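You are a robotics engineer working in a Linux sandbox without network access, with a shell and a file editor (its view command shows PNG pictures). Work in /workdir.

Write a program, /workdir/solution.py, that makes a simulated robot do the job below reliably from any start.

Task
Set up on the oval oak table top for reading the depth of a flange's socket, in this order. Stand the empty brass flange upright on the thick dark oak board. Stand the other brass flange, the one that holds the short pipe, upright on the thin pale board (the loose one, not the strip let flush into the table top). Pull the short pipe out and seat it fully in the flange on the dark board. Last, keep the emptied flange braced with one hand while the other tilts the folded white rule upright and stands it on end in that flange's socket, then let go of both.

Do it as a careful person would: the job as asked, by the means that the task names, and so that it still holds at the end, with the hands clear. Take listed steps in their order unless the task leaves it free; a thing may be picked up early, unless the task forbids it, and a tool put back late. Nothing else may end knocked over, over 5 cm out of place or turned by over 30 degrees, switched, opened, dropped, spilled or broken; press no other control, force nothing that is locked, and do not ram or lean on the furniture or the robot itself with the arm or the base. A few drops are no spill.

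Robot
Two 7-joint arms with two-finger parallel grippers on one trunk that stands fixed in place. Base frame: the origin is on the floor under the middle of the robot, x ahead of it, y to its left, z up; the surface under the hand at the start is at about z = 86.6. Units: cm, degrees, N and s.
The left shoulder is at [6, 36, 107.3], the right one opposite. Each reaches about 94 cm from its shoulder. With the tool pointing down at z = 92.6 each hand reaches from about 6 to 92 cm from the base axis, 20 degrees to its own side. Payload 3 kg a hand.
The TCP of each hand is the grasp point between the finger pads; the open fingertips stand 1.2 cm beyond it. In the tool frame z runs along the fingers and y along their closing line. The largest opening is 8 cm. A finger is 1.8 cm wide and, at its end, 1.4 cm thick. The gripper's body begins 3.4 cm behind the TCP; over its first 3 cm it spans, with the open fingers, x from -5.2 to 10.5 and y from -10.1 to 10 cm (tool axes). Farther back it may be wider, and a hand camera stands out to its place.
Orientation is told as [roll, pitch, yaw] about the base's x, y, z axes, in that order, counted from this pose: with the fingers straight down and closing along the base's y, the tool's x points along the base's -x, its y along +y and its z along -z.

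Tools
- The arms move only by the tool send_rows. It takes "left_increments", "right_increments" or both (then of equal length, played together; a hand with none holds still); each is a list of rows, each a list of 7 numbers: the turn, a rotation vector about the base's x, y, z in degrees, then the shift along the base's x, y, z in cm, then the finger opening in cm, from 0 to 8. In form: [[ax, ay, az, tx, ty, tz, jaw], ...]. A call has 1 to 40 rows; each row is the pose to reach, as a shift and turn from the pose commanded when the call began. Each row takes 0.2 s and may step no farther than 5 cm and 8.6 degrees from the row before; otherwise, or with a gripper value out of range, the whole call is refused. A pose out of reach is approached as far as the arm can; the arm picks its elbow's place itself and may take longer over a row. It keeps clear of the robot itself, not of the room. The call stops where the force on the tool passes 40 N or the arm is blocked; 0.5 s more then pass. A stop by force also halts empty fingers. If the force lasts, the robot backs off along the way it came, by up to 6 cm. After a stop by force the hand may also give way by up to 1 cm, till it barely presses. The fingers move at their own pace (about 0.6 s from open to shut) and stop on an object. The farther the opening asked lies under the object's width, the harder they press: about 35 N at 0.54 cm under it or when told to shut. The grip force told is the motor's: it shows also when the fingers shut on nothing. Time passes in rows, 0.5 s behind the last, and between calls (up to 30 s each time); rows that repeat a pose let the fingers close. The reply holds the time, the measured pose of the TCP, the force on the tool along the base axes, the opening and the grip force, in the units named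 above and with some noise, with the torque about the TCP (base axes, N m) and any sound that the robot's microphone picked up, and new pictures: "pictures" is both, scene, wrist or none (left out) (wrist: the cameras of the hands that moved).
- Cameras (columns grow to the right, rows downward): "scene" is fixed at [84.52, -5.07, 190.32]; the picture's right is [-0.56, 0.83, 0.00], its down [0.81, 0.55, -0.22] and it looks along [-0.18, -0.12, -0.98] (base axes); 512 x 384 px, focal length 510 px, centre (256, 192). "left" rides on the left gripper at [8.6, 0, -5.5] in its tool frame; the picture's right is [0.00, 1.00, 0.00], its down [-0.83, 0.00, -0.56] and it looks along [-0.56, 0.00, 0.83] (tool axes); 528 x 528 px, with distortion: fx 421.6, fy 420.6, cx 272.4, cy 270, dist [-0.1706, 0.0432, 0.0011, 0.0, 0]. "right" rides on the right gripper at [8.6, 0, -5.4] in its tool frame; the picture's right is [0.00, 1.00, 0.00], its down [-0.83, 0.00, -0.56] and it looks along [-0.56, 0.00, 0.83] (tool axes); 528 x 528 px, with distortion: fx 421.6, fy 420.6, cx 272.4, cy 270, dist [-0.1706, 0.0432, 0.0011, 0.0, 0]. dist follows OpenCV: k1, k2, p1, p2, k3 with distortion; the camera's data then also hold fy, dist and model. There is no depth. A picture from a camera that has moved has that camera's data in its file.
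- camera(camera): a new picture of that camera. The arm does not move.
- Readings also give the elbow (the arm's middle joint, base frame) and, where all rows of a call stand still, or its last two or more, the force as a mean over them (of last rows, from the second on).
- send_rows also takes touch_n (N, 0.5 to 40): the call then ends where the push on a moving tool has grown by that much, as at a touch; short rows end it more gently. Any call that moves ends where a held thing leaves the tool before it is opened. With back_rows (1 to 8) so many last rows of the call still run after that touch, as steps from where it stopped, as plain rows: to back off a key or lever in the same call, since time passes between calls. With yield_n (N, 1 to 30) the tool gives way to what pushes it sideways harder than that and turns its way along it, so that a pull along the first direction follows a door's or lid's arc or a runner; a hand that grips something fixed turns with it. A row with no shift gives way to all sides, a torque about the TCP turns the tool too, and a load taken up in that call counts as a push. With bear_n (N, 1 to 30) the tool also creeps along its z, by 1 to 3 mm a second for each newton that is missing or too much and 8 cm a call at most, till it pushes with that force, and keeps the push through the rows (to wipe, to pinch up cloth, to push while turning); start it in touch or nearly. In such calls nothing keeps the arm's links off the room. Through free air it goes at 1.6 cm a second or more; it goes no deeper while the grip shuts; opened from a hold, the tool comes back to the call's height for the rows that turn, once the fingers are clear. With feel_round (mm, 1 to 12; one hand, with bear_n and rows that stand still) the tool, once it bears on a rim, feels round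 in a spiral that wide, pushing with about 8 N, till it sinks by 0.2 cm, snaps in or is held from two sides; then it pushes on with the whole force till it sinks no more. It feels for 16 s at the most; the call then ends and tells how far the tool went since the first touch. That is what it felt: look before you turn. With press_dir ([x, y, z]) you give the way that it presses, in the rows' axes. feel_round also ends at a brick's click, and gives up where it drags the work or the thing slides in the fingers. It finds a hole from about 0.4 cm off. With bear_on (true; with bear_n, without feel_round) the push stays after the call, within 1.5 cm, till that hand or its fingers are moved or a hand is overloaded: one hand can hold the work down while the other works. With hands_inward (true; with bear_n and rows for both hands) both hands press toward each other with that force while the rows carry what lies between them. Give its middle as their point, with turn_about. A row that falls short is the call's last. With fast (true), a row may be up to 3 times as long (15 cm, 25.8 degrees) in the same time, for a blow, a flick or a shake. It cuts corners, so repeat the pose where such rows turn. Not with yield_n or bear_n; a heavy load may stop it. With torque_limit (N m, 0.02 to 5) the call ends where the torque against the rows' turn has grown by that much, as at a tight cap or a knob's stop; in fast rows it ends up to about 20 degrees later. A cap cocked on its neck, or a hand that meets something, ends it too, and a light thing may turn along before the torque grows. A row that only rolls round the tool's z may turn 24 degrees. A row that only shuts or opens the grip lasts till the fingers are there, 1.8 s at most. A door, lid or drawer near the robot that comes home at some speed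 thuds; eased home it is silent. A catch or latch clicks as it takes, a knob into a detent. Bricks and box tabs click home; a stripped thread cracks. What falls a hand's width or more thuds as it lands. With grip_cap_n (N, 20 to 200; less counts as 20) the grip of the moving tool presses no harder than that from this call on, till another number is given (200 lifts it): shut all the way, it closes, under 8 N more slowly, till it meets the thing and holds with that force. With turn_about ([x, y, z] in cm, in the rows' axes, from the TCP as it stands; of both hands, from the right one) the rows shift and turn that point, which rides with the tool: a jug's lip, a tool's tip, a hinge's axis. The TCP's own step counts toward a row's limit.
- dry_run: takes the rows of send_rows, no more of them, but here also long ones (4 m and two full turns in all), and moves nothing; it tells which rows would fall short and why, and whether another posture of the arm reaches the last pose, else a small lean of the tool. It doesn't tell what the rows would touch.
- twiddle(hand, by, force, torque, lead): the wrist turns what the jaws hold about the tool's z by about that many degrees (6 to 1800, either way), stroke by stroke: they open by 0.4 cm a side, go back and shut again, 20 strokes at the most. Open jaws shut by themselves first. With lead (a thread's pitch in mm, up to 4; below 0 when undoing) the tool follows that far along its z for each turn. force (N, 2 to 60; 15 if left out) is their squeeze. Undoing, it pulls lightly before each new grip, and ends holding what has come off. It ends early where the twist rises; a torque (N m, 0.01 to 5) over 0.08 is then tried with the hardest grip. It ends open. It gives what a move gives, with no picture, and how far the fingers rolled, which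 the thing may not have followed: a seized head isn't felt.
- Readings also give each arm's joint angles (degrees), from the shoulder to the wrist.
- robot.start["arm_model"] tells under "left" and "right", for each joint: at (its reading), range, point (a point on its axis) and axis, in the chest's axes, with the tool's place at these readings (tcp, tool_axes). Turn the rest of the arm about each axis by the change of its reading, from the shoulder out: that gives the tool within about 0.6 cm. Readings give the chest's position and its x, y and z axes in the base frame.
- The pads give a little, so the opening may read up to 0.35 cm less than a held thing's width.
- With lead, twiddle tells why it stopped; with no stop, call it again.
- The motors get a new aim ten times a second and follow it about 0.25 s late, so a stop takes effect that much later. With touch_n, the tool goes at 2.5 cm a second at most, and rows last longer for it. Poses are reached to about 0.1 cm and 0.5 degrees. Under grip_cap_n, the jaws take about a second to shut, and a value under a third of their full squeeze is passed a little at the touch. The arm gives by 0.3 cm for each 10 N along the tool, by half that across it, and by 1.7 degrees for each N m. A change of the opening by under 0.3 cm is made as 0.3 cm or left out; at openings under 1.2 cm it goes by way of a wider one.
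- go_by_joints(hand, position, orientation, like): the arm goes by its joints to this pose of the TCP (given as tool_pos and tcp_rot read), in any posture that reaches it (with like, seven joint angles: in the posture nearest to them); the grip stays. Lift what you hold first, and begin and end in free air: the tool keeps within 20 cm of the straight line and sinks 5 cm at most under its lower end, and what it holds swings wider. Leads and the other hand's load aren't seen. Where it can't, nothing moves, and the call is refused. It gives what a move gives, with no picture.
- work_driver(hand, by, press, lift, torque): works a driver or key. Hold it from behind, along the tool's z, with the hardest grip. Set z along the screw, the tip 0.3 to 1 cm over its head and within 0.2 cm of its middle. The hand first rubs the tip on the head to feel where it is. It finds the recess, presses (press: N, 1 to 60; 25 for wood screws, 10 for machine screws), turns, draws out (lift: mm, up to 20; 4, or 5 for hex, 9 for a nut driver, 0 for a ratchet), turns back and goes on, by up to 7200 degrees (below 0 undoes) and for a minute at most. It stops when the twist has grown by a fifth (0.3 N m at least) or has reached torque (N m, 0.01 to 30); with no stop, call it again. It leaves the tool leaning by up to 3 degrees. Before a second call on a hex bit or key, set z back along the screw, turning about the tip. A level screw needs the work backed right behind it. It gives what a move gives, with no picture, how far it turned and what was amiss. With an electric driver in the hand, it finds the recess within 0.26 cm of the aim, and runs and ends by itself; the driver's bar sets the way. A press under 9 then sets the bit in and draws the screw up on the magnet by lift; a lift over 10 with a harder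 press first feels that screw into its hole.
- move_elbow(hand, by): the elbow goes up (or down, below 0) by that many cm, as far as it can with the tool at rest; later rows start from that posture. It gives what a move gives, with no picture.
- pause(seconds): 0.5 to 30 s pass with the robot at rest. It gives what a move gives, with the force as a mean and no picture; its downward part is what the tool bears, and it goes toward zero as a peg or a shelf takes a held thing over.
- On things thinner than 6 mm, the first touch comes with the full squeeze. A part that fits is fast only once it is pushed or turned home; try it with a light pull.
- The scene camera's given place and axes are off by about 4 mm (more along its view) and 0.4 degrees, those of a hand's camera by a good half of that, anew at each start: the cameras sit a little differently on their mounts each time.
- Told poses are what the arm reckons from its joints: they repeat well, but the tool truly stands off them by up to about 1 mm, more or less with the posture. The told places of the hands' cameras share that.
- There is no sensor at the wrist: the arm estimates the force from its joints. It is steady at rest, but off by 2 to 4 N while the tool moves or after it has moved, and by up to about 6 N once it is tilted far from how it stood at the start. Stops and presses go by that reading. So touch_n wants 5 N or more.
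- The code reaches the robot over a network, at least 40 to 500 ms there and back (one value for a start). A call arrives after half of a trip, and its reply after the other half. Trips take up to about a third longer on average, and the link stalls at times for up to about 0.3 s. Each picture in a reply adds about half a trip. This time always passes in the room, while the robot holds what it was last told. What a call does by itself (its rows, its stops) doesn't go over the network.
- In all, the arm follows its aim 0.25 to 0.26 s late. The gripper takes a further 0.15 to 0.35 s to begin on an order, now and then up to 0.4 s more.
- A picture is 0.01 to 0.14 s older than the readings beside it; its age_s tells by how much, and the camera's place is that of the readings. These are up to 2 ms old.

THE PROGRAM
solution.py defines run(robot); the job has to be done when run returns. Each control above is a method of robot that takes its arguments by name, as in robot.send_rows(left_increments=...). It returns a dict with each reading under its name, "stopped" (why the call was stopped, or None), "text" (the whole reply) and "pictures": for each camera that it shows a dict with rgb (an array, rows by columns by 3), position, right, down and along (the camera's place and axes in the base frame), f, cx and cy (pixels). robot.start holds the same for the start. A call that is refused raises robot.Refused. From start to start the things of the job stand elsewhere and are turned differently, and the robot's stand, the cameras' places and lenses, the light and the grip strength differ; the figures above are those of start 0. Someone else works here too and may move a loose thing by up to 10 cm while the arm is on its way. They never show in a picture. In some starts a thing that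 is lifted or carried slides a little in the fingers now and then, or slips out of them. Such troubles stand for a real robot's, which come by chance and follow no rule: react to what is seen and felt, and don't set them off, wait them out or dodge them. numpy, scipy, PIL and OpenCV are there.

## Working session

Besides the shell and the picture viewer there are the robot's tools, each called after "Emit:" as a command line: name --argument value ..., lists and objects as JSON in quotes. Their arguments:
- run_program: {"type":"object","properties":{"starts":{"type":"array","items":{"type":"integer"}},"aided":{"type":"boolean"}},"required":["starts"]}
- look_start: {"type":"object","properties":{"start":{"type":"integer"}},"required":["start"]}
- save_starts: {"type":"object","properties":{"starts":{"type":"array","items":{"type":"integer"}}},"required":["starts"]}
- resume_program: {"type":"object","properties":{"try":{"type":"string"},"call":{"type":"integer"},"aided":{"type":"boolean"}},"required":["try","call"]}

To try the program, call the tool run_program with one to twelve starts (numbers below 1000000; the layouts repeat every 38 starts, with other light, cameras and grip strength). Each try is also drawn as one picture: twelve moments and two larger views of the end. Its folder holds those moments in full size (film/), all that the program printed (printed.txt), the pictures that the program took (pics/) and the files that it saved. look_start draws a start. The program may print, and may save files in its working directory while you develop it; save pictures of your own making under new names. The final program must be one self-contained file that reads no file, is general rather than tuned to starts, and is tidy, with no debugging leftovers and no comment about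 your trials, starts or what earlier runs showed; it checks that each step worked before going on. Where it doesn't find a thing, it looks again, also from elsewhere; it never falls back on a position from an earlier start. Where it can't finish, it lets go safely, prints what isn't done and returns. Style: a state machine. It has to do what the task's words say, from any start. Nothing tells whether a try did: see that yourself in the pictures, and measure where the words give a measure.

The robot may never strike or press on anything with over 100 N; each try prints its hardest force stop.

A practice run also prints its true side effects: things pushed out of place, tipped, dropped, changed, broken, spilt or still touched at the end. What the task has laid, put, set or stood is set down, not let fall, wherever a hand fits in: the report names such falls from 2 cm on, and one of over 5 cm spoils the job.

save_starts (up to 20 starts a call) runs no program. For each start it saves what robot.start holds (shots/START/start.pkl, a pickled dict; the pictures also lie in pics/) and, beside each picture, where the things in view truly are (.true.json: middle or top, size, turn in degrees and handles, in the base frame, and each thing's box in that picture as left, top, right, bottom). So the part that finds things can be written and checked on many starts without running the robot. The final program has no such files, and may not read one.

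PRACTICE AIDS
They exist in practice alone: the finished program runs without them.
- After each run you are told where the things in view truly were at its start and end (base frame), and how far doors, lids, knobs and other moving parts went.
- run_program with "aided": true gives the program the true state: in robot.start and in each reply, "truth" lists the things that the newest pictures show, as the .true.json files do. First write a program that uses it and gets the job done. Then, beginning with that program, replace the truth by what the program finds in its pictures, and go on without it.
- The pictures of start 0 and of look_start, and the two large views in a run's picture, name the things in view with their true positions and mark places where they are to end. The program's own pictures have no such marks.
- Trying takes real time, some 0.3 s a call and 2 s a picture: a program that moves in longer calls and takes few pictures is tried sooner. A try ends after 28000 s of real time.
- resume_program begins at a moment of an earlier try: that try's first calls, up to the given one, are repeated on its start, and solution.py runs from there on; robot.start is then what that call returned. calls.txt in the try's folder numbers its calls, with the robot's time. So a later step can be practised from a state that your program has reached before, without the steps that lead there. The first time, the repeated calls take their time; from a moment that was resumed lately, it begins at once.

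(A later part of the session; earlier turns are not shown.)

```bash
cd /workdir; cat dev/p6_job.py
```

```text
# ---------------------------------------------------------------- the job

TRIES_PER_STEP = 9
TRIES_TO_SEAT = 4
EASY = 9.5            # a plan that costs less than this is good enough
PULL = 4.0            # a flange that is out of reach is drawn nearer by this much at a time
MOVED = 1.2           # a thing that is this far from where it was calls for a new plan

# From where the hands overlook the table: place, heading and tilt of the fingers.
# They wait at the first pair, and use the others to look for what is missing.
LOOKOUTS = [{"left": ((56, 25, 124), -58, 14), "right": ((57, -31, 130), 12, -6)},
            {"left": ((70, 24, 126), -85, 6), "right": ((68, -48, 126), 42, -6)},
            {"left": ((48, 30, 128), -30, 8), "right": ((62, -16, 127), -20, -4)}]


class Job:
    """The state machine. Each state is a method that returns the name of the next state."""

    def __init__(self, robot):
        self.body = Body(robot)
        self.eyes = Eyes()
        self.lookouts = [{side: self.posture_for(side, *spot[side]) for side in SIDES} for spot in LOOKOUTS]
        self.tries = dict.fromkeys(STEPS, 0)
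        self.inland = None        # places well inside the table's edge
        self.zero_end = None      # direction in which the rule's scale begins
        self.name = self.base = self.grips = self.plan = self.brace_plan = None
        self.hand = "right"       # the hand that does the step
        self.braced = False       # whether the other hand has taken hold of the flange
        self.planned = {}         # where things were when the plan was made
        self.load = {}            # what the hand carries: poses in the tool frame
        self.trail = []           # poses that the carried thing has passed
        self.setbacks = 0         # since the thing was picked up

    def run(self):
        state = "survey"
        while state != "end":
            try:
                state = getattr(self, state)()
            except Trouble as trouble:
                print(f"{state}: {trouble}")
                self.setbacks += 1
                state = "report" if self.setbacks > 9 else "recover"

    # ---- seeing

    @property
    def world(self):
        return self.eyes.belief.things

    def look(self, *sides, everywhere=False):
        """Look with the scene camera and these hands, and with a hand that carries something."""
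        hand = self.hand if self.load or self.hand in sides else sides[0]
        views, tool = self.body.views({hand, *sides}), self.body.tool(hand)
        if self.load:
            self.check_grip()
        self.eyes.look(views, hand, tool, self.load_poses(), everywhere)
        self.load = {name: inverse(tool) @ self.world[name] for name in self.load}

    def sees(self, *names):
        return set(names) <= set(self.world) - self.eyes.unsettled

    def changes(self):
        """Things that are lost or no longer where the plan has them."""
        return [name for name, T in self.planned.items() if name not in self.load
                and (name not in self.world or displacement(name, T, self.world[name]) > MOVED)]

    def open_steps(self):
        return [(name, base) for name, base in STEPS
                if not (self.sees(name, base) and stands_on(name, self.world[name], base, self.world[base]))]

    # ---- planning

    def posture_for(self, side, position, heading, tilt):
        arm = self.body.arms[side]
        q, _ = arm.solve(pose(tool_axes(heading, tilt, 0), position)[None])
        return q[np.argmin(arm.strain(q))]

    def room(self, side, *postures):
        """What one arm has to avoid, with the other one where it is or in these postures."""
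        other = other_side(side)
        if not postures:
            return Room(self.world.items(), self.body.balls(other))
        centres, radii = self.body.arms[other].balls(np.array(postures), 8.0)
        return Room(self.world.items(), (np.concatenate(centres), np.tile(radii, len(postures))))

    def riders(self):
        """What stands in the thing of this step and goes along with it."""
        return [name for name in (PIPE, RULE) if self.name in FLANGES and name in self.world
                and in_socket(name, self.world[name], self.world[self.name])]

    def goal(self):
        room = self.room(self.hand).without(self.name, *self.riders())
        return find_seat(room, self.name, self.base, self.world[self.base])

    def routes(self, room, T, lift, goal):
        yaws = np.arange(-270, 271, 30.0) if tilt_of(T) > 45 else np.arange(-75, 76, 15.0)
        rise = HEADROOM + SOCKET_DEPTH * (self.base in FLANGES)
        return find_routes(room, self.name, T, goal, rise, lift, yaws, self.inland.mean(0))

    def plan_carry(self, room):
        """The best way to take the step's thing and bring it to its place, or None."""
        T, arm = self.world[self.name], self.body.arms[self.hand]
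        first, rest = room.without(*self.riders()).at_first(), room.without(self.name, *self.riders())
        socketed = self.name not in FLANGES and any(in_socket(self.name, T, self.world[f]) for f in FLANGES)
        plans = []
        for end in [T] if self.name in FLANGES else [end for end in (T, T @ UPSIDE_DOWN) if end[2, 2] > -0.5]:
            lift = (SOCKET_DEPTH + HEADROOM) * end[:3, 2] if socketed else HEADROOM * Z
            reaches = find_reaches(arm, first, self.name, end, self.grips)
            plan = find_carry(arm, rest, reaches, self.routes(rest, end, lift, self.goal()), self.grips.width)
            if plan:
                plan.cost += 6 * (self.name == RULE and end[:3, 2] @ self.zero_end > 0.5)
                plans.append(plan)
        return min(plans, key=lambda plan: plan.cost, default=None)

    def plan_braces(self, *gone):
        """Ways for the other hand to hold the flange, from different sides, the best first."""
        side = other_side(self.hand)
        arm, room = self.body.arms[side], self.room(side, self.lookouts[0][self.hand]).without(*gone)
        reaches = find_reaches(arm, room, self.base, self.world[self.base], brace_grips())
        headings = np.array([unit((reach.thing @ reach.grip)[:3, 2] * [1, 1, 0]) for reach in reaches])
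        chosen = []
        for i in np.argsort([reach.cost - 2 * arm.mirror * way[1] for reach, way in zip(reaches, headings)]):
            if all(headings[i] @ headings[k] < 0.9 for k in chosen):
                chosen.append(i)
        return [reaches[i] for i in chosen[:4]]

    def plan_step(self):
        """The best carry, the brace that goes with it, and whether the rule is fetched before bracing."""
        waiting = self.room(self.hand, self.lookouts[0][other_side(self.hand)])
        if self.name != RULE:
            return self.plan_carry(waiting), None, False
        best, lowest = (None, None, False), np.inf
        for rank, pair in enumerate(itertools.zip_longest(self.plan_braces(), self.plan_braces(RULE))):
            for brace, fetch in zip(pair, (False, True)):
                if brace is None or lowest < EASY + 3 * rank:
                    continue
                room = self.room(self.hand, brace.posture, *[brace.perch] * fetch)
                plan = self.plan_carry(Room(room.things, room.other_arm, fetch and waiting.other_arm))
                if plan and plan.cost + 2 * fetch < lowest:
                    best, lowest = (plan, brace, fetch), plan.cost + 2 * fetch
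        return best

    def plan_pull(self):
        """A touch on the flange's plate, and a short free way along which to draw it."""
        T, arm = self.world[self.name], self.body.arms[self.hand]
        room, touches = self.room(self.hand).without(*self.riders()), plate_touches()
        reaches = find_reaches(arm, room, self.name, T, touches)
        for aside in (0, 25, -25, 50, -50):
            pull = -PULL * turn(Z, arm.heading_to(place(T)) + aside) @ X
            plate = apply(shifted(T, pull), ring(PLATE_RADIUS, 0, 24) * [1, 1, 0] - 2.4 * Z)
            ends = find_reaches(arm, room, self.name, shifted(T, pull), touches)
            for reach in reaches if room.without(self.name).gap(plate) > 0.6 else ():
                if any(np.allclose(reach.grip, end.grip) for end in ends):
                    return reach, pull
        raise Trouble(f"no way found to move the {self.name}")

    def plan_from_here(self, goal):
        """A new route for what the hand already carries, or None."""
        T, arm = self.load_poses()[self.name], self.body.arms[self.hand]
        rest, posture = self.room(self.hand).without(*self.load), self.body.posture(self.hand)
        reach = Reach(T, inverse(self.load[self.name]), posture, posture, 0.0)
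        return find_carry(arm, rest, [reach], self.routes(rest, T, 0.1 * Z, goal), self.grips.width)

    def way_to_table(self):
        """Key poses that stand the load on a free part of the table."""
        gaps = np.min([distance_to(name, T, self.inland) for name, T in self.world.items()], 0)
        for i in np.argsort(-gaps):
            plan = gaps[i] > 4 and self.plan_from_here(self.inland[i] + HALF[self.name][2] * Z)
            if plan:
                return list(plan.keys[1:])
        raise Trouble(f"no place found for the {self.name}")

    def way_back(self):
        """Key poses that take the load back along the way it came."""
        here = place(self.load_poses()[self.name])
        passed = 2 + np.argmin([length(place(key) - here) for key in self.trail[1:]])
        return self.trail[:passed][::-1]

    # ---- moving

    @property
    def fetching(self):
        return self.name == RULE and not self.braced

    def travel(self, side, goal):
        start = self.body.posture(side)
        if np.abs(goal - start).max() > 8:
            for posture in find_way(self.body.arms[side], self.room(side), start, goal, 8.0):
                self.body.swing(side, posture)

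    def come_near(self, side, reach, jaw):
        """Bring the open hand to where it sees the thing along its fingers."""
        self.travel(side, reach.perch)
        self.body.jaw[side] = jaw
        self.body.go(side, [way_out(reach.thing @ reach.grip)[1]])
        self.look(side)

    def reach_in(self, side, name, reach):
        """Bring the fingers to a thing, and make sure that it is still there."""
        def aim():
            if name in self.changes():
                raise Trouble(f"the {name} is not where it was")
            self.world[name] = likest(name, self.world[name], reach.thing)
            return self.world[name] @ reach.grip

        tool = aim()
        self.body.go(side, [way_out(tool)[1], tool], step=0.6, touch_n=12)
        self.look(side)
        if length(place(aim()) - place(self.body.tool(side))) > 0.25:
            self.body.go(side, [aim()], step=0.4, touch_n=12)

    def take_hold(self, side, names, reach, width):
        """Close the fingers on the first of these things; the others stand in it."""
        self.reach_in(side, names[0], reach)
        self.body.set_jaw(side, 0.0)
        if not self.body.holds(side, width):
            raise Trouble(f"the {side} fingers closed to {self.body.width(side):.1f} cm")
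        self.eyes.took_hold([name for name in names if name in self.world], self.body.tool(side))

    def let_go(self, side, jaw):
        self.body.set_jaw(side, jaw)
        self.body.follow(side, [way_out(self.body.tool(side))[1]], step=1.5)

    def rise(self, side):
        tool = self.body.tool(side)
        if place(tool)[2] < PERCH_Z - 1:
            self.body.follow(side, [shifted(tool, (PERCH_Z - place(tool)[2]) * Z)])

    def load_poses(self):
        tool = self.body.tool(self.hand)
        return {name: tool @ T for name, T in self.load.items()}

    def check_grip(self):
        if not self.body.holds(self.hand, self.grips.width):
            raise Trouble(f"the {self.name} has slipped")

    def move_load(self, keys, **options):
        self.body.go(self.hand, [key @ inverse(self.load[self.name]) for key in keys], **options)
        self.check_grip()

    def sink(self, depth):
        """Lower the hand till it touches, by this much at most; returns whether it touched."""
        goal = shifted(self.body.tool(self.hand), -depth * Z)
        return bool(self.body.follow(self.hand, [goal], step=0.4, touch_n=7))

    def height_over(self, T):
        return place(self.load_poses()[self.name])[2] - place(T)[2]

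    def lower_to(self, T, feel):
        """Lower the load till it stands at T; with `feel`, search for the socket if it meets the rim."""
        touched = self.sink(self.height_over(T) + 2.5)
        self.check_grip()
        if feel and touched and self.height_over(T) > 1.5:
            self.body.stand_still([self.hand], 2, bear_n=9, feel_round=3, press_dir=[0, 0, -1])
            self.check_grip()
            if self.height_over(T) < SOCKET_DEPTH - 0.6:
                touched = self.sink(max(self.height_over(T), 0) + 2.5)
        return touched

    def drop_load(self):
        self.eyes.left_hand(self.load_poses())
        self.load, self.trail = {}, []

    # ---- states

    def survey(self):
        """Find all things, with the arms out of the way."""
        for lookout in self.lookouts:
            for side in SIDES:
                self.travel(side, lookout[side])
            self.look(*SIDES, everywhere=True)
            if self.sees(*HALF):
                break
        else:
            return "finish"
        if self.inland is None:
            self.inland = np.linspace(*[foot_of(name, self.world[name]) for name in FLANGES], 7)
        if self.zero_end is None or RULE in self.eyes.handled:
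            self.zero_end = self.eyes.zero_end()
        return "choose"

    def choose(self):
        """Take the first step that is not done, and plan it for either hand."""
        open_steps = self.open_steps()
        if not open_steps or self.tries[open_steps[0]] >= TRIES_PER_STEP:
            return "finish"
        self.name, self.base = open_steps[0]
        self.tries[open_steps[0]] += 1
        self.planned, self.setbacks, self.braced = dict(self.world), 0, False
        if self.name == RULE:
            self.grips = rule_grips(flat=abs(self.world[RULE][2, 1]) > 0.7)
        else:
            self.grips = pipe_grips() if self.name == PIPE else flange_grips(bool(self.riders()))
        for self.hand in ("right", "left"):
            self.plan, self.brace_plan, fetch = self.plan_step()
            if self.plan and self.brace_plan and not fetch:
                self.travel(self.hand, self.lookouts[0][self.hand])
                return "brace"
            if self.plan:
                self.travel(other_side(self.hand), self.lookouts[0][other_side(self.hand)])
                return "approach"
        if self.name in FLANGES and tilt_of(self.world[self.name]) < 3:
            return "draw_near"
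        raise Trouble(f"no way found to move the {self.name}")

    def draw_near(self):
        """Slide a flange that is out of reach toward the robot, with the fingertips on its plate."""
        self.hand = "right"
        reach, pull = self.plan_pull()
        self.come_near(self.hand, reach, 0.0)
        self.reach_in(self.hand, self.name, reach)
        if not self.sink(1.5):
            raise Trouble(f"the fingers missed the plate of the {self.name}")
        self.body.follow(self.hand, [shifted(self.body.tool(self.hand), pull)], step=0.25,
                         bear_n=18, press_dir=[0, 0, -1])
        self.eyes.left_hand({name: shifted(self.world[name], pull) for name in (self.name, *self.riders())})
        return "recover"

    def brace(self):
        helper = other_side(self.hand)
        self.come_near(helper, self.brace_plan, 8.0)
        self.take_hold(helper, [self.base], self.brace_plan, 2 * HUB_RADIUS)
        self.braced = True
        return "carry" if self.load else "approach"

    def approach(self):
        self.come_near(self.hand, self.plan.reach, self.grips.jaw)
        if self.changes():
            raise Trouble(f"the {self.changes()[0]} is not where it was")
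        return "grasp"

    def grasp(self):
        self.take_hold(self.hand, [self.name, *self.riders()], self.plan.reach, self.grips.width)
        tool = self.body.tool(self.hand)
        self.load = {name: inverse(tool) @ self.world[name] for name in (self.name, *self.riders())}
        self.trail = [self.world[self.name]]
        return "lift"

    def lift(self):
        keys, grip = self.plan.keys, self.load[self.name]
        self.trail.append(shifted(self.trail[0], place(keys[1]) - place(keys[0])))
        self.move_load(self.trail[-1:], step=1.0)
        self.look(self.hand)
        if self.name in FLANGES and length(place(inverse(self.load[self.name])) - place(inverse(grip))) > 1.4:
            return "put_back"
        return "reroute" if self.changes() else "carry"

    def reroute(self):
        self.setbacks += 1
        self.plan = self.sees(self.base) and not self.fetching and self.plan_from_here(self.goal())
        self.planned = dict(self.world)
        return "carry" if self.plan and self.setbacks < 6 else "put_back"

    def carry(self):
        """Follow the route; the rule goes only as far as it stays flat till its flange is braced."""
        if self.braced and not self.body.holds(other_side(self.hand), 2 * HUB_RADIUS):
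            raise Trouble(f"the {self.base} is no longer braced")
        keys = list(self.plan.keys[2:4] if self.fetching else self.plan.keys[2:-1])
        self.plan.keys = self.plan.keys[len(keys):]
        self.trail += keys
        self.move_load(keys, step=2.0, angle_step=5.0)
        self.look(*SIDES)
        return "reroute" if self.changes() else "brace" if self.fetching else "set_down"

    def set_down(self):
        """Line the load up over its place, and lower it by touch."""
        socket = self.base in FLANGES
        for attempt in range(TRIES_TO_SEAT):
            for clearance in (SOCKET_DEPTH + 1.0, SOCKET_DEPTH + 0.6) if socket else (HEADROOM,):
                goal = pose(upright(self.load_poses()[self.name]), self.goal())
                self.move_load([shifted(goal, clearance * Z)], step=1.0)
                if clearance > SOCKET_DEPTH + 0.8:
                    self.look(*SIDES if self.brace_plan else [self.hand])
                if self.changes():
                    return "reroute"
            touched = self.lower_to(goal, feel=socket and attempt > 0)
            if not touched or abs(self.height_over(goal)) > 0.6:
                self.look(*SIDES)
            if touched and self.height_over(goal) < (3.0 if self.name == RULE else 0.9):
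                return "release"
            self.move_load([shifted(self.load_poses()[self.name], max(clearance + 0.5 - self.height_over(goal), 1) * Z)],
                           step=1.0)
            self.look(*SIDES)
            if self.changes():
                return "reroute"
        return "put_back"

    def put_back(self):
        """Set the load down, to grasp it anew. The pipe is safer on the table than on a socket's rim."""
        *keys, end = self.way_to_table() if self.name == PIPE else self.way_back()
        self.move_load(keys, step=2.0, angle_step=5.0)
        self.lower_to(end, feel=False)
        return "release"

    def release(self):
        self.drop_load()
        self.let_go(self.hand, self.grips.jaw)
        self.look(self.hand)
        self.rise(self.hand)
        helper = other_side(self.hand)
        if self.brace_plan:
            self.let_go(helper, 8.0)
            self.rise(helper)
        return "choose" if self.sees(*HALF) and not self.brace_plan else "survey"

    def recover(self):
        """Go on with what is still held well; otherwise free both hands without dropping anything."""
        self.body.call("pause", seconds=1.5)
        if self.load and self.body.holds(self.hand, self.grips.width) and self.setbacks < 8:
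            self.look(*SIDES)
            return "put_back" if self.setbacks > 2 or len(self.trail) < 3 else "reroute"
        for side in (self.hand, other_side(self.hand)):
            if self.body.holds(side):
                if side == self.hand and self.load:
                    self.sink(place(self.body.tool(side))[2] - TABLE_Z - 1.4)
                self.body.set_jaw(side, min(8.0, self.body.width(side) + 1.6))
            if side == self.hand:
                self.drop_load()
            tool = self.body.tool(side)
            if place(tool)[2] < PERCH_Z - 1:
                self.body.follow(side, way_out(shifted(tool, 1.5 * Z))[:2], step=1.0)
                self.rise(side)
            self.body.set_jaw(side, 8.0)
        self.brace_plan = None
        return "survey"

    def finish(self):
        for side in SIDES:
            self.travel(side, self.lookouts[0][side])
        return "report"

    def report(self):
        open_steps = self.open_steps()
        for name, base in open_steps:
            print(f"Not done: the {name} is not seen standing {'in' if base in FLANGES else 'on'} the {base}.")
        if not open_steps:
            print("All four steps are done.")
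        return "end"


def run(robot):
    Job(robot).run()
```

```bash
cd /workdir; cat dev/p1_geo.py dev/p2_arm.py
```

```text
"""Set up two brass flanges, a short pipe and a folded rule for reading a socket's depth.

A state machine drives the job. Things are found by fitting their edges in the pictures,
and every move is planned on a model of the arms before it is sent. Units: cm, degrees, N.
"""
import itertools
import math
from dataclasses import dataclass

import cv2
import numpy as np

# ---------------------------------------------------------------- the things of the job

SPARE, HOLDER, PIPE, RULE = "empty flange", "pipe flange", "short pipe", "folded rule"
DARK, PALE = "dark board", "pale board"
FLANGES, BOARDS = (SPARE, HOLDER), (DARK, PALE)

TABLE_Z = 90.4
PLATE_RADIUS, PLATE_HEIGHT = 5.95, 0.95
HUB_RADIUS, BORE_RADIUS, FLANGE_HEIGHT, SOCKET_DEPTH = 3.3, 2.55, 6.5, 5.62
PIPE_RADIUS, PIPE_BORE, PIPE_LENGTH = 2.4, 2.1, 11.7

# Half sizes. A thing's frame lies at its middle, with z up when it stands as the job wants it.
HALF = {
    SPARE: np.array([PLATE_RADIUS, PLATE_RADIUS, FLANGE_HEIGHT / 2]),
    HOLDER: np.array([PLATE_RADIUS, PLATE_RADIUS, FLANGE_HEIGHT / 2]),
    PIPE: np.array([PIPE_RADIUS, PIPE_RADIUS, PIPE_LENGTH / 2]),
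    RULE: np.array([1.7, 0.85, 11.75]),
    DARK: np.array([10.0, 7.0, 1.9]),
    PALE: np.array([8.0, 5.0, 0.6]),
}

# Round things as stacked cylinders: (radius, foot, top).
FLANGE_STACK = [(PLATE_RADIUS, -FLANGE_HEIGHT / 2, PLATE_HEIGHT - FLANGE_HEIGHT / 2),
                (HUB_RADIUS, -FLANGE_HEIGHT / 2, FLANGE_HEIGHT / 2)]
STACKS = {SPARE: FLANGE_STACK, HOLDER: FLANGE_STACK,
          PIPE: [(PIPE_RADIUS, -PIPE_LENGTH / 2, PIPE_LENGTH / 2)]}

# The steps in their order: what goes on or into what.
STEPS = [(SPARE, DARK), (HOLDER, PALE), (PIPE, SPARE), (RULE, HOLDER)]


# ---------------------------------------------------------------- geometry
# Poses are 4 x 4 matrices; all helpers also take stacks of them.

X, Y, Z = np.eye(3)
FINGERS_DOWN = np.diag([-1.0, 1.0, -1.0])


def dot(a, b):
    return np.einsum("...i,...i->...", a, b)


def length(v):
    return np.sqrt(dot(v, v))


def unit(v):
    return v / np.maximum(length(v), 1e-9)[..., None]


def rotation(vector):
    """Matrix of a rotation vector in degrees."""
    v = np.radians(np.asarray(vector, float))
    angle = length(v)[..., None, None]
    k = np.cross(np.eye(3), unit(v)[..., None, :])
    return np.eye(3) + np.sin(angle) * k + (1 - np.cos(angle)) * (k @ k)


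def turn(axis, degrees):
    return rotation(np.asarray(degrees, float)[..., None] * axis)


def rotation_vector(R):
    v = np.stack([R[..., 2, 1] - R[..., 1, 2], R[..., 0, 2] - R[..., 2, 0],
                  R[..., 1, 0] - R[..., 0, 1]], -1)
    angle = np.arctan2(length(v), np.trace(R, axis1=-2, axis2=-1) - 1)
    return unit(v) * np.degrees(angle)[..., None]


def pose(R=np.eye(3), p=np.zeros(3)):
    R, p = np.asarray(R, float), np.asarray(p, float)
    T = np.zeros(np.broadcast_shapes(R.shape[:-2], p.shape[:-1]) + (4, 4))
    T[..., :3, :3], T[..., :3, 3], T[..., 3, 3] = R, p, 1
    return T


def axes(T):
    return T[..., :3, :3]


def place(T):
    return T[..., :3, 3]


def inverse(T):
    R = axes(T).swapaxes(-1, -2)
    return pose(R, -np.einsum("...ij,...j->...i", R, place(T)))


def apply(T, points):
    return points @ axes(T).swapaxes(-1, -2) + place(T)[..., None, :]


def shifted(T, by):
    return pose(axes(T), place(T) + by)


def difference(A, B):
    """Rotation vector and shift that lead from pose A to pose B, in base axes."""
    return rotation_vector(axes(B) @ axes(A).swapaxes(-1, -2)), place(B) - place(A)


def tilt_of(T):
    return np.degrees(np.arccos(np.clip(T[..., 2, 2], -1, 1)))


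def turn_between(a, b):
    """The shortest turn from one direction to another."""
    normal = np.cross(a, b)
    return turn(unit(normal + 1e-7 * X), np.degrees(np.arctan2(length(normal), dot(a, b))))


def upright(T):
    return turn_between(T[:3, 2], Z) @ axes(T)


def leg(A, B, step, angle_step, eased=False):
    """Poses from A (left out) to B on a straight way, along a new axis before the matrices."""
    spin, shift = difference(A, B)
    steps = max(length(shift).max() / step, length(spin).max() / angle_step)
    count = max(1, math.ceil(steps * (1.3 if eased else 1)))
    u = np.arange(1, count + 1) / count
    if eased:
        u = u - 0.3 * np.sin(2 * np.pi * u) / (2 * np.pi)
    u = u[:, None]
    return pose(rotation(u * spin[..., None, :]) @ axes(A)[..., None, :, :],
                place(A)[..., None, :] + u * shift[..., None, :])


def legs(keys, step=3.0, angle_step=12.0):
    """A path through key poses, and for each of its poses the number of its leg."""
    parts = [leg(a, b, step, angle_step) for a, b in zip(keys, keys[1:])]
    numbers = np.concatenate([np.full(part.shape[-3], i) for i, part in enumerate(parts)])
    return np.concatenate(parts, -3), numbers


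def tool_axes(heading, tilt, camera_up):
    """Fingers leaning by tilt from straight down toward heading, closing level."""
    return (turn(Z, heading) @ turn(Y, -np.asarray(tilt, float)) @ FINGERS_DOWN
            @ turn(Z, 180.0 * np.asarray(camera_up)))


def from_told(position, angles):
    roll, pitch, yaw = angles
    return pose(turn(Z, yaw) @ turn(Y, pitch) @ turn(X, roll) @ FINGERS_DOWN, position)


def to_told(T):
    R = axes(T) @ FINGERS_DOWN
    angles = [math.atan2(R[2, 1], R[2, 2]), math.asin(np.clip(-R[2, 0], -1, 1)),
              math.atan2(R[1, 0], R[0, 0])]
    return place(T).tolist(), np.degrees(angles).tolist()


def ring(radius, z, count):
    a = np.arange(count) * 2 * np.pi / count
    return np.stack([radius * np.cos(a), radius * np.sin(a), np.full(count, z)], -1)


def grid(*values):
    return np.array(list(itertools.product(*values)), float)


def distance_to(name, T, points):
    """Signed distance from points to a thing that stands at T."""
    local = (points - place(T)) @ axes(T)
    if name not in STACKS:
        d = np.abs(local) - HALF[name]
        return length(np.maximum(d, 0)) + np.minimum(d.max(-1), 0)
    radial = np.hypot(local[..., 0], local[..., 1])
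    best = np.inf
    for radius, foot, top in STACKS[name]:
        dr, dz = radial - radius, np.abs(local[..., 2] - (foot + top) / 2) - (top - foot) / 2
        d = np.hypot(np.maximum(dr, 0), np.maximum(dz, 0)) + np.minimum(np.maximum(dr, dz), 0)
        best = np.minimum(best, d)
    return best


def skin(name):
    """Points over a thing's surface, in its own frame."""
    half = HALF[name]
    if name not in STACKS:
        return grid(*[np.linspace(-h, h, max(2, round(h * 0.8))) for h in half])
    points = [np.array([[0, 0, -half[2]], [0, 0, half[2]]])]
    for radius, foot, top in STACKS[name]:
        for z in np.linspace(foot, top, max(2, round((top - foot) / 3))):
            points.append(ring(radius, z, round(radius * 2.7)))
    return np.concatenate(points)


SKIN = {name: skin(name) for name in HALF}


def likest(name, T, like):
    """The same pose of a thing, with its frame as near to another as the thing's symmetry allows."""
    if name in STACKS:
        flip = -1 if name == PIPE and T[:3, 2] @ like[:3, 2] < 0 else 1
        return pose(turn_between(like[:3, 2], flip * T[:3, 2]) @ axes(like), place(T))
    frames = axes(T) * np.array([(1, 1, 1), (1, -1, -1), (-1, 1, -1), (-1, -1, 1)])[:, None]
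    return pose(frames[np.argmax((frames * axes(like)).sum((1, 2)))], place(T))


def displacement(name, A, B):
    """How far any part of a thing moves between two poses."""
    return length(apply(likest(name, B, A), SKIN[name]) - apply(A, SKIN[name])).max()


def seat(name, base, base_pose):
    """Pose of a thing that stands on a board or on the floor of a flange's socket."""
    level = HALF[base][2] - (SOCKET_DEPTH if base in STACKS else 0)
    return base_pose @ pose(p=(level + HALF[name][2]) * Z)


def foot_of(name, T):
    """Middle of a thing's lower end."""
    return place(T) - HALF[name][2] * T[:3, 2] * np.sign(T[2, 2])


def in_socket(name, T, flange_pose):
    """Whether a thing's lower end lies inside a flange's socket."""
    x, y, z = apply(inverse(flange_pose), foot_of(name, T)[None])[0]
    return math.hypot(x, y) < BORE_RADIUS and abs(z) < FLANGE_HEIGHT / 2 and abs(T[2, 2]) > 0.7


def stands_on(name, T, base, base_pose):
    """Whether a thing stands upright, well on a board or right down in a flange's socket."""
    x, y, z = np.abs(apply(inverse(seat(name, base, base_pose)), foot_of(name, T)[None])[0] + HALF[name][2] * Z)
    if base in FLANGES:
        return math.hypot(x, y) < 1.5 and z < (1.5 if name == RULE else 0.5) and min(tilt_of(T), 180 - tilt_of(T)) < 8
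    return x < HALF[base][0] - 4.5 and y < HALF[base][1] - 3.2 and z < 0.5 and tilt_of(T) < 3


# ---------------------------------------------------------------- model of an arm

# The right hand as balls (x, y, z, radius) in its tool frame; the left one is its mirror image.
HAND_BALLS = np.array(
    [(0, y, z, 1.85) for y in np.linspace(-8.4, 8.4, 9) for z in (-5.25, -7.4, -9.5)]
    + [(x, y, -3.9, 0.5) for x in (-0.95, 0.95) for y in (-9, -1.5, 0, 1.5, 9)]
    + [(-4, y, z, 1.6) for y in (-0.6, 0.6) for z in (-5.6, -7)]
    + [(4.5, 0, -8.7, 0.9), (6.5, 0, -7.9, 0.9), (9.4, 0, -6.5, 2.05)]
    + [(-1.2, -6.5, -13, 2.5), (1.2, -6.5, -13, 2.5), (0, 7.5, -11.5, 1.6)]
    + [(0, 0, -13.6, 5.0), (0, 0, -17.5, 4.7), (0, 0, -21.5, 4.8), (0, 0, -25, 5.0)])
# A finger as balls (x, y beyond the pad's face, z, radius).
FINGER_BALLS = np.array([(-0.3, 0.7, 0.55, 0.75), (0.3, 0.7, 0.55, 0.75),
                         (0, 1.2, -1.2, 1.0), (0, 1.7, -2.8, 1.15)])
# The forearm as balls (back from the wrist, to the side of its bracket, radius).
FOREARM_BALLS = np.array([(0, -0.5, 5.5), (0, 4, 5.4), (0, 8, 5.4), (7, 9, 4.0), (13, 8, 3.8),
                          (19, 4.5, 5.5), (25, 0, 6.0), (31, 0, 6.2)])
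FINGERS, BULK = slice(2 * len(FINGER_BALLS)), slice(2 * len(FINGER_BALLS), None)
LEVER = 20.0          # weighs a turn against a shift in the inverse kinematics
STRAIGHT_ELBOW = 30.0
ARM_LENGTH, WRIST_BACK, WRIST_ASIDE = 71.9, 20.7, 8.8


class Arm:
    """Kinematics and bulk of one arm, for whole stacks of postures at once."""

    def __init__(self, side, start):
        model = start["arm_model"][side]
        chest = np.array(start["chest position"])
        self.side = side
        self.mirror = 1.0 if side == "right" else -1.0
        self.at = np.array(model["at"])
        self.low, self.high = np.array(model["range"]).T
        self.low[3] = STRAIGHT_ELBOW
        self.points = np.array(model["point"]) + chest
        self.axes = unit(np.array(model["axis"]))
        self.crosses = np.cross(np.eye(3), self.axes[:, None, :])
        u, _, v = np.linalg.svd(np.array(model["tool_axes"]).T)
        self.tool = pose(u @ v, np.array(model["tcp"]) + chest)
        self.shoulder = self.points[0]

    def chain(self, q):
        """Tool poses, and a point and the direction of each joint's axis."""
        angle = np.radians(q - self.at)[..., None, None]
        turns = (np.eye(3) + np.sin(angle) * self.crosses
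                 + (1 - np.cos(angle)) * (self.crosses @ self.crosses))
        R, t = np.broadcast_to(np.eye(3), q.shape[:-1] + (3, 3)), 0.0
        points, directions = [], []
        for j in range(7):
            points.append(R @ self.points[j] + t)
            directions.append(R @ self.axes[j])
            R = R @ turns[..., j, :, :]
            t = points[-1] - R @ self.points[j]
        return pose(R, t) @ self.tool, np.stack(points, -2), np.stack(directions, -2)

    def nudge(self, q, goal):
        """One least-motion step toward a tool pose, as the arm's own control makes it."""
        tool, points, directions = self.chain(q)
        spin, shift = difference(tool, goal)
        error = np.concatenate([shift, LEVER * np.radians(spin)], -1)
        J = np.concatenate([np.cross(directions, place(tool)[..., None, :] - points),
                            LEVER * directions], -1)
        step = J @ np.linalg.solve(J.swapaxes(-1, -2) @ J + np.eye(6), error[..., None])
        step = np.degrees(step[..., 0])
        step *= np.minimum(1, 25 / np.maximum(np.abs(step).max(-1, keepdims=True), 1e-9))
        return q + step, length(error)

    def solve(self, goals):
        """Different postures that reach the goals, and for each the index of its goal."""
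        seeds = np.array([(-0.4 * swivel, 25, swivel, 85, roll, 40, 0)
                          for swivel in (-50, 0, 50) for roll in (-110, 0, 110)], float)
        index = np.repeat(np.arange(len(goals)), len(seeds))
        q = np.tile(seeds, (len(goals), 1))
        q[:, 0] += self.mirror * self.heading_to(place(goals[index]))
        for _ in range(30):
            q, error = self.nudge(q, goals[index])
            q[:, :6] = np.clip(q[:, :6], self.low[:6] + 3, self.high[:6] - 3)
        q[:, 6] = (q[:, 6] - self.low[6]) % 360 + self.low[6]
        good = (error < 0.05) & np.isfinite(self.strain(q))
        q, index = q[good], index[good]
        _, first = np.unique(np.c_[index, np.round(q[:, [2, 4]] / 25)], axis=0, return_index=True)
        return q[first], index[first]

    def track(self, q, path):
        """Postures along tool paths, and the worst strain on each (infinite if it falls short)."""
        postures, worst = [], self.strain(q)
        for k in range(path.shape[-3]):
            before = q
            for _ in range(2):
                q, error = self.nudge(q, path[..., k, :, :])
            lost = (error > 1.2) | (np.abs(q - before).max(-1) > 28)
            worst = np.where(lost, np.inf, np.maximum(worst, self.strain(q)))
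            postures.append(q)
        return np.stack(postures, -2), worst

    def strain(self, q):
        """Cost of a posture: high near a joint's limit or with the elbow swung far round."""
        margin = np.minimum(q - self.low, self.high - q)
        cost = 6 * (np.clip(1 - margin / 22, 0, 1) ** 2).sum(-1) + 0.6 * (q[..., 2] / 60) ** 2
        return np.where(margin.min(-1) < 2, np.inf, cost)

    def stretch(self, tool):
        """A quick cost for tool poses near the end of the arm's reach; infinite beyond it."""
        d = self.shoulder - place(tool) + WRIST_BACK * tool[..., :3, 2]
        along = np.einsum("...i,...i->...", d, tool[..., :3, 2])
        across = np.sqrt(np.maximum(length(d) ** 2 - along ** 2, 0)) - WRIST_ASIDE
        spare = ARM_LENGTH - np.hypot(along, across)
        return np.where(spare < 0.05, np.inf, 3 * np.clip(1 - spare / 2.5, 0, 1) ** 2)

    def heading_to(self, point):
        d = point - self.shoulder
        return np.degrees(np.arctan2(d[..., 1], d[..., 0]))

    def hand_balls(self, jaw):
        """Fingers first, then the rest of the hand, in the tool frame."""
        finger = FINGER_BALLS + [0, jaw / 2, 0, 0]
        return np.concatenate([finger, finger * [1, -1, 1, 1], HAND_BALLS * [1, self.mirror, 1, 1]])

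    def balls(self, q, jaw):
        """Centres and radii of the balls that fill the whole arm."""
        tool, points, directions = self.chain(q)
        hand = self.hand_balls(jaw)
        upper, elbow, wrist = points[..., 2:3, :], points[..., 3:4, :], points[..., 4:5, :]
        back, aside, radii = FOREARM_BALLS.T
        forearm = wrist + self.mirror * (aside[:, None] * directions[..., 5:6, :]
                                         - back[:, None] * directions[..., 4:5, :])
        hinge = 4.5 * directions[..., 3:4, :]
        rest = [elbow + hinge, elbow - hinge, upper, (2 * upper + self.shoulder) / 3,
                (upper + 2 * self.shoulder) / 3]
        return (np.concatenate([apply(tool, hand[:, :3]), forearm] + rest, -2),
                np.concatenate([hand[:, 3], radii, np.full(len(rest), 7.0)]))
```

```bash
cd /workdir; cat dev/p3_plan.py dev/p5_body.py
```

```text
# ---------------------------------------------------------------- planning

BACK_OFF = 11.0       # the hand comes and goes along its fingers, over this distance
PERCH_Z = 116.0       # height from which the arm changes its posture
HEADROOM = 2.6        # a carried thing passes this far over others, in case it slides
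TIGHTEST = 0.45       # least gap between the robot and a thing that it does not grasp
ARM_GAP = 1.5         # least gap between the two arms
BLOCK = 8000          # points that are checked at a time
UPSIDE_DOWN = pose(turn(Y, 180.0))


class Trouble(Exception):
    """A step did not go as planned."""


class Room:
    """What a moving arm has to keep clear of: the table, the things and the other arm.

    The other arm may be elsewhere at first, and come to its place during a carry.
    """

    def __init__(self, things, other_arm, other_at_first=None):
        self.things = list(things)
        self.other_arm, self.other_at_first = other_arm, other_at_first or other_arm

    def without(self, *names):
        return Room([thing for thing in self.things if thing[0] not in names], self.other_arm, self.other_at_first)

    def at_first(self):
        return Room(self.things, self.other_at_first)

    def gap_along(self, early, centres, radii=0.0, arm_gap=ARM_GAP):
        """Smallest gap on each path, which passes so many poses before the other arm comes."""
        return np.minimum(self.at_first().gap(centres[:, :early], radii, arm_gap).min(-1),
                          self.gap(centres[:, early - 1:], radii, arm_gap).min(-1))

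    def gap(self, centres, radii=0.0, arm_gap=ARM_GAP):
        """Smallest gap of each set of balls; gaps over a few centimetres are not exact."""
        points = centres.reshape(-1, 3)
        radii = np.broadcast_to(radii, centres.shape[:-1]).ravel()
        gaps = [self.gaps(points[i:i + BLOCK], radii[i:i + BLOCK], arm_gap)
                for i in range(0, len(points) + 1, BLOCK)]
        return np.concatenate(gaps).reshape(centres.shape[:-1]).min(-1)

    def gaps(self, points, radii, arm_gap):
        under = points[:, 2] - radii
        gaps = under - TABLE_Z
        for name, T in self.things:
            near = under < apply(T, SKIN[name])[:, 2].max() + 4
            gaps[near] = np.minimum(gaps[near], distance_to(name, T, points[near]) - radii[near])
        others, sizes = self.other_arm
        reach = radii[:, None] + 9
        near = ((points > others.min(0) - reach) & (points < others.max(0) + reach)).all(-1)
        squares = dot(points[near], points[near])[:, None] + dot(others, others) - 2 * points[near] @ others.T
        apart = (np.sqrt(np.maximum(squares, 0)) - sizes).min(1) - radii[near]
        gaps[near] = np.minimum(gaps[near], apart - arm_gap + TIGHTEST)
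        return gaps


def crowding(gap):
    """Cost of passing something with this gap."""
    return np.where(gap < TIGHTEST, np.inf, 1.2 * np.clip(2.5 - gap, 0, None) ** 2)


@dataclass
class Grips:
    """Ways to hold one thing: the tool's pose in the thing's frame, with a cost for each."""
    tool: np.ndarray
    cost: np.ndarray
    width: float
    jaw: float

    @classmethod
    def of(cls, table, cost, width, jaw):
        """From rows of heading, tilt, camera up, height, and set-back from the thing's axis."""
        heading, tilt, camera_up, height, back = table.T
        p = height[:, None] * Z - back[:, None] * (turn(Z, heading) @ X)
        return cls(pose(tool_axes(heading, tilt, camera_up), p), cost, width, jaw)


HEADINGS = np.arange(-180, 180, 15)


def flange_grips(with_pipe):
    """By the hub; a pipe in it leaves room only for a hand that comes from the side."""
    top = FLANGE_HEIGHT / 2
    if with_pipe:
        table = grid(HEADINGS, (58, 64, 70), (1,), (top - 1.3, top - 1.9), (0.55,))
        cost = np.abs(table[:, 1] - 64) / 10 + (table[:, 3] - top + 1.9)
    else:
        shapes = [(0, 2.5, 0), (15, 2.4, 0.05), (30, 2.2, 0.15), (42, 1.9, 0.3), (54, 1.9, 0.45),
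                  (66, 1.9, 0.55)]
        table = np.array([(heading, tilt, up, top - depth, back) for heading in HEADINGS
                          for tilt, depth, back in shapes for up in (0, 1)])
        cost = table[:, 1] / 30 + 0.7 * table[:, 2]
    return Grips.of(table, cost, 2 * HUB_RADIUS, 8.0)


def brace_grips():
    """By the hub with a nearly level hand, which leaves the space over the socket free."""
    table = grid(HEADINGS, (76, 81, 86), (1,), (FLANGE_HEIGHT / 2 - 1.3,), (0.65,))
    return Grips.of(table, np.abs(table[:, 1] - 82) / 8, 2 * HUB_RADIUS, 8.0)


def plate_touches():
    """Shut fingertips just over the plate, which they reach where the hub is too far away."""
    table = grid(HEADINGS, (33, 40, 47, 54), (0, 1), (PLATE_HEIGHT - FLANGE_HEIGHT / 2 + 2.0,), (5.3,))
    return Grips.of(table, table[:, 1] / 30, 0.0, 0.0)


def pipe_grips():
    """By the upper end, or by the side nearer to the middle."""
    shapes = [(0, 2.6, 0), (15, 2.5, 0.05), (28, 2.3, 0.15), (40, 2.0, 0.25), (52, 2.0, 0.4),
              (64, 3.6, 0.5), (76, 3.8, 0.3), (90, 3.8, 0.2)]
    table = np.array([(heading, tilt, up, PIPE_LENGTH / 2 - depth, back) for heading in HEADINGS
                      for tilt, depth, back in shapes for up in (0, 1)])
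    return Grips.of(table, table[:, 1] / 25 + 1.5 * table[:, 2], 2 * PIPE_RADIUS, 7.5)


def rule_grips(flat):
    """Across the rule, a little above its middle; across its width only if it lies flat."""
    headings, backs = ((90, 270), (0.7, 0.95)) if flat else ((0, 180), (0.3, 0.7))
    table = grid(headings, (66, 76, 88), (0, 1), (1.0, 3.0, 5.0, 7.0), backs)
    cost = (table[:, 1] - 66) / 25 + 0.5 * table[:, 2] + 0.06 * table[:, 3] ** 2 + table[:, 4]
    width = 2 * HALF[RULE][0 if flat else 1]
    return Grips.of(table, cost, width, width + 2.4)


@dataclass
class Reach:
    """One way to take hold of a thing."""
    thing: np.ndarray     # its pose, with z toward the end that is to be on top
    grip: np.ndarray
    posture: np.ndarray   # at the grip
    perch: np.ndarray     # the posture to come down from
    cost: float


def way_out(tool):
    """Key poses from a grip back along the fingers and up to the perch."""
    back = tool @ pose(p=-BACK_OFF * Z)
    rise = np.maximum(PERCH_Z - place(back)[..., 2], 1.0)
    return [tool, back, shifted(back, rise[..., None] * Z)]


def find_reaches(arm, room, name, T, grips):
    """All ways in which the arm gets to a grip on a thing, the cheapest first."""
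    tools = T @ grips.tool
    hand = arm.hand_balls(grips.jaw)
    centres, radii = apply(tools, hand[:, :3]), hand[:, 3]
    others = room.without(name)
    own = (distance_to(name, T, centres) - radii)[:, BULK].min(-1)
    tips = others.gap(centres[:, FINGERS], radii[FINGERS])
    aside = (np.degrees(np.arctan2(tools[:, 1, 2], tools[:, 0, 2]))
             - arm.heading_to(place(T)) + 180) % 360 - 180
    backward = (np.abs(aside) > 125) & (tools[:, 2, 2] > -0.8)
    usable = np.flatnonzero((own > 0.15) & (tips > 0.15) & ~backward)
    if not len(usable):
        return []
    q, index = arm.solve(tools[usable])
    index = usable[index]
    if not len(q):
        return []
    path, _ = legs(way_out(tools[index]))
    postures, strain = arm.track(q, path)
    centres, radii = arm.balls(np.concatenate([q[:, None], postures], 1), grips.jaw)
    cost = grips.cost[index] + strain + crowding(others.gap(centres[..., BULK, :], radii[BULK]).min(-1))
    cost[others.gap(centres[..., FINGERS, :], radii[FINGERS]).min(-1) < 0.15] = np.inf
    return [Reach(T, grips.tool[index[i]], q[i], postures[i, -1], cost[i])
            for i in np.argsort(cost) if np.isfinite(cost[i])]


def find_routes(room, name, T, goal, rise, lift, yaws, inland):
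    """Ways for a thing alone from T to a standing place: lift, three legs across, and down.

    It is turned upright on the middle leg. `lift` frees it from where it is, and `rise` is the
    height over the goal from which it goes down. Returns key poses and a cost for each route.
    """
    lying = tilt_of(T) > 45
    heights = (0.0, 2.5, 5.0, 8.0, 12.0)
    steps = (-16, -8, 0, 8, 16) if lying else (-10, 0, 10)
    yaw, dx, dy, extra = grid(yaws if lying else (0,), steps, steps, heights).T
    start = place(T) + lift
    hover = goal + rise * Z
    bow = np.stack([dx, dy, 0 * dx], -1)

    def keys_of(yaw, bow, extra):
        low = (start[2] if lying else max(start[2], hover[2])) + extra
        high = np.maximum(low, hover[2] + (extra / 2 if lying else 0))
        points = [start + 0 * bow, (2 * start + hover) / 3 + bow, (start + 2 * hover) / 3 + bow,
                  hover + 0 * bow]
        keys = [T + 0 * pose(p=bow), shifted(T, lift + 0 * bow)]
        for k, point in enumerate(points):
            point[:, 2] = low if k < 2 else high
            keys.append(pose(turn(Z, yaw * k / 3) @ (axes(T) if k < 2 else upright(T)), point))
        return keys + [pose(axes(keys[-1]), goal)]

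    keys = keys_of(yaw, bow, extra)
    path, numbers = legs(keys[2:-1], 4.0, 20.0)
    gap = room.gap_along(sum(numbers == 0), apply(path, SKIN[name]), arm_gap=0.0)
    travel = sum(length(place(b) - place(a)) for a, b in zip(keys, keys[1:]))
    astray = length((place(keys[3]) + place(keys[4]))[:, :2] / 2 - inland[:2])
    cost = 0.05 * travel + 0.2 * extra + (0.05 * astray if lying else 0) + 1.5 * np.clip(2.4 - gap, 0, None) ** 2
    cost[gap < 1.2] = np.inf
    best = [i for value in np.unique(yaw)
            for i in np.argsort(np.where(yaw == value, cost, np.inf))[:3] if yaw[i] == value]
    best = np.array([i for i in best if np.isfinite(cost[i])], int)
    yaw = yaw[best]
    if not lying:
        best, yaw = np.repeat(best, len(yaws)), np.tile(yaws, len(best))
    return np.stack(keys_of(yaw, bow[best], extra[best]), 1), cost[best] + np.abs(yaw) / 150


@dataclass
class Carry:
    """A reach together with the route on which the thing is then carried."""
    reach: Reach
    keys: np.ndarray      # the thing's key poses, from where it is to where it is to stand
    cost: float


def find_carry(arm, room, reaches, routes, jaw):
    """The cheapest pair of a reach and a route that the arm can follow and withdraw from."""
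    keys, route_cost = routes
    if not len(reaches) or not len(keys):
        return None
    grips = np.array([reach.grip for reach in reaches])
    r, k = grid(range(len(reaches)), range(len(keys))).astype(int).T
    last = keys[k, -1] @ grips[r]
    aside = (np.degrees(np.arctan2(last[:, 1, 2], last[:, 0, 2]))
             - arm.heading_to(place(last)) + 180) % 360 - 180
    hand = arm.hand_balls(jaw)[BULK]
    prior = (np.array([reach.cost for reach in reaches])[r] + route_cost[k]
             + (aside / 90) ** 2 * (1 + last[:, 2, 2]) + arm.stretch(keys[k, -2] @ grips[r]))
    prior[room.gap(apply(last, hand[:, :3]), hand[:, 3]) < TIGHTEST] = np.inf
    order = [i for i in np.argsort(prior)[:9000] if np.isfinite(prior[i])]
    best = None
    for first in range(0, len(order), 300):
        chunk = np.array(order[first:first + 300])
        if best and best.cost < prior[chunk[0]] + 1.0 + first / 600:
            break
        things, held = keys[k[chunk]], grips[r[chunk]]
        carried, numbers = legs(list(things.swapaxes(0, 1)))
        leaving, _ = legs(way_out(things[:, -1] @ held)[:2])
        path = np.concatenate([carried @ held[:, None], leaving], 1)
        postures, strain = arm.track(np.array([reaches[i].posture for i in r[chunk]]), path)
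        cost = prior[chunk] + strain
        good = np.flatnonzero(np.isfinite(cost))
        if not len(good):
            continue
        centres, radii = arm.balls(postures[good], jaw)
        cost = cost[good] + crowding(room.gap_along(sum(numbers <= 2), centres[..., BULK, :], radii[BULK]))
        i = np.argmin(cost)
        if np.isfinite(cost[i]) and (best is None or cost[i] < best.cost):
            best = Carry(reaches[r[chunk[good[i]]]], things[good[i]], cost[i])
    return best


def find_way(arm, room, start, goal, jaw):
    """Postures that lead through free air to a goal, if need be with the arm drawn up or aside."""
    swing, raising, bend = grid((0, -12, -30, 12), (0, -8, -18, -32), (0, 12, -12, 28)).T
    detours = np.zeros((len(swing), 7))
    detours[:, 0], detours[:, 1], detours[:, 3] = swing, raising, bend
    ways = np.stack([start + 0 * detours, start + detours, goal + detours, goal + 0 * detours], 1)
    q = np.concatenate([np.linspace(ways[:, k], ways[:, k + 1], count, axis=1)
                        for k, count in enumerate((7, 26, 7))], 1)
    gaps = room.gap(*arm.balls(q, jaw))
    wanted = min(3.0, gaps[0, 0] - 0.2, gaps[0, -1] - 0.2)
    clear = (gaps.min(1) >= wanted) & np.isfinite(arm.strain(ways[:, 1:3])).all(1)
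    clear[0] = gaps[0].min() >= wanted
    if not clear.any():
        raise Trouble(f"no clear way for the {arm.side} arm")
    return ways[np.argmin(np.where(clear, length(detours), np.inf)), 1:]


def find_seat(room, name, base, base_pose):
    """Where a thing is to stand: in the middle of its base, or beside that to clear its neighbours."""
    middle = seat(name, base, base_pose)
    if base in FLANGES:
        return place(middle)
    offsets = grid(np.linspace(-2.4, 2.4, 13), np.linspace(-1.0, 1.0, 5), (0,))
    places = apply(middle, offsets)
    gap = room.without(base).gap(places[:, None] + SKIN[name])
    return places[np.argmin(length(offsets * [1, 2, 0]) + 12 * np.clip(1.0 - gap, 0, None))]


# ---------------------------------------------------------------- moving the arms

SIDES = ("left", "right")


def other_side(side):
    return SIDES[1 - SIDES.index(side)]


class Body:
    """The robot's latest readings, and its moves in terms of poses."""

    def __init__(self, robot):
        self.robot = robot
        self.reading = robot.start
        self.arms = {side: Arm(side, robot.start) for side in SIDES}
        self.jaw = dict.fromkeys(SIDES, 8.0)

    def tool(self, side):
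        return from_told(self.reading[f"{side}_tool_pos"], self.reading[f"{side}_tcp_rot"])

    def posture(self, side):
        return np.array(self.reading[f"{side}_joint angles"], float)

    def width(self, side):
        return self.reading[f"{side}_width"]

    def balls(self, side):
        return self.arms[side].balls(self.posture(side), self.width(side))

    def holds(self, side, width=None):
        """Whether the fingers press on something, of this width if one is given."""
        fits = self.width(side) > 0.5 if width is None else abs(self.width(side) - width) < 0.45
        return fits and self.reading[f"{side}_grasp_force"] > 8

    def call(self, control, **arguments):
        """Use a control of the robot; returns why it stopped early, if it did."""
        try:
            self.reading = getattr(self.robot, control)(**arguments)
        except self.robot.Refused as refusal:
            raise Trouble(f"{control} was refused: {refusal}") from refusal
        return self.reading["stopped"]

    def follow(self, side, keys, step=3.0, angle_step=7.0, **options):
        """Move the tool straight through key poses; returns why it stopped early, if it did."""
        keys = [self.tool(side)] + list(keys)
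        path = np.concatenate([leg(a, b, step, angle_step, eased=True) for a, b in zip(keys, keys[1:])])
        while len(path):
            spin, shift = difference(self.tool(side), path[:40])
            count = min([len(spin), *np.flatnonzero(length(spin) > 150)])
            rows = np.c_[spin, shift, np.full(len(spin), self.jaw[side])][:count]
            stopped = self.call("send_rows", **{f"{side}_increments": rows.tolist()}, **options)
            if stopped:
                return stopped
            path = path[count:]
        return None

    def go(self, side, keys, **options):
        """Like follow, for moves that have to arrive."""
        stopped = self.follow(side, keys, **options)
        if stopped:
            raise Trouble(f"the {side} hand {stopped}")
        spin, shift = difference(self.tool(side), keys[-1])
        if length(shift) > 0.8 or length(spin) > 3:
            raise Trouble(f"the {side} hand fell short by {length(shift):.1f} cm")

    def stand_still(self, sides, rows, **options):
        increments = {f"{side}_increments": [[0.0] * 6 + [self.jaw[side]]] * rows for side in sides}
        return self.call("send_rows", **increments, **options)

    def set_jaw(self, side, jaw):
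        self.jaw[side] = jaw
        self.stand_still([side], 2)

    def swing(self, side, goal):
        """Go to a posture by the joints, in pieces that stay close to the straight joint path."""
        start = self.posture(side)
        span = np.abs(goal - start) / [35, 35, 50, 45, 80, 60, 130]
        pieces = math.ceil(span.max() - 0.02)
        for k in range(1, pieces + 1):
            q = start + (goal - start) * k / pieces
            position, orientation = to_told(self.arms[side].chain(q)[0])
            stopped = self.call("go_by_joints", hand=side, position=position,
                                orientation=orientation, like=q.tolist())
            if stopped:
                raise Trouble(f"the {side} arm {stopped}")

    def views(self, sides):
        """New pictures from the scene camera and from these hands."""
        self.stand_still(sides, 1, pictures="both")
        balls = [np.concatenate(part) for part in zip(*map(self.balls, SIDES))]
        return [View(camera, picture, balls) for camera, picture in self.reading["pictures"].items()]
```

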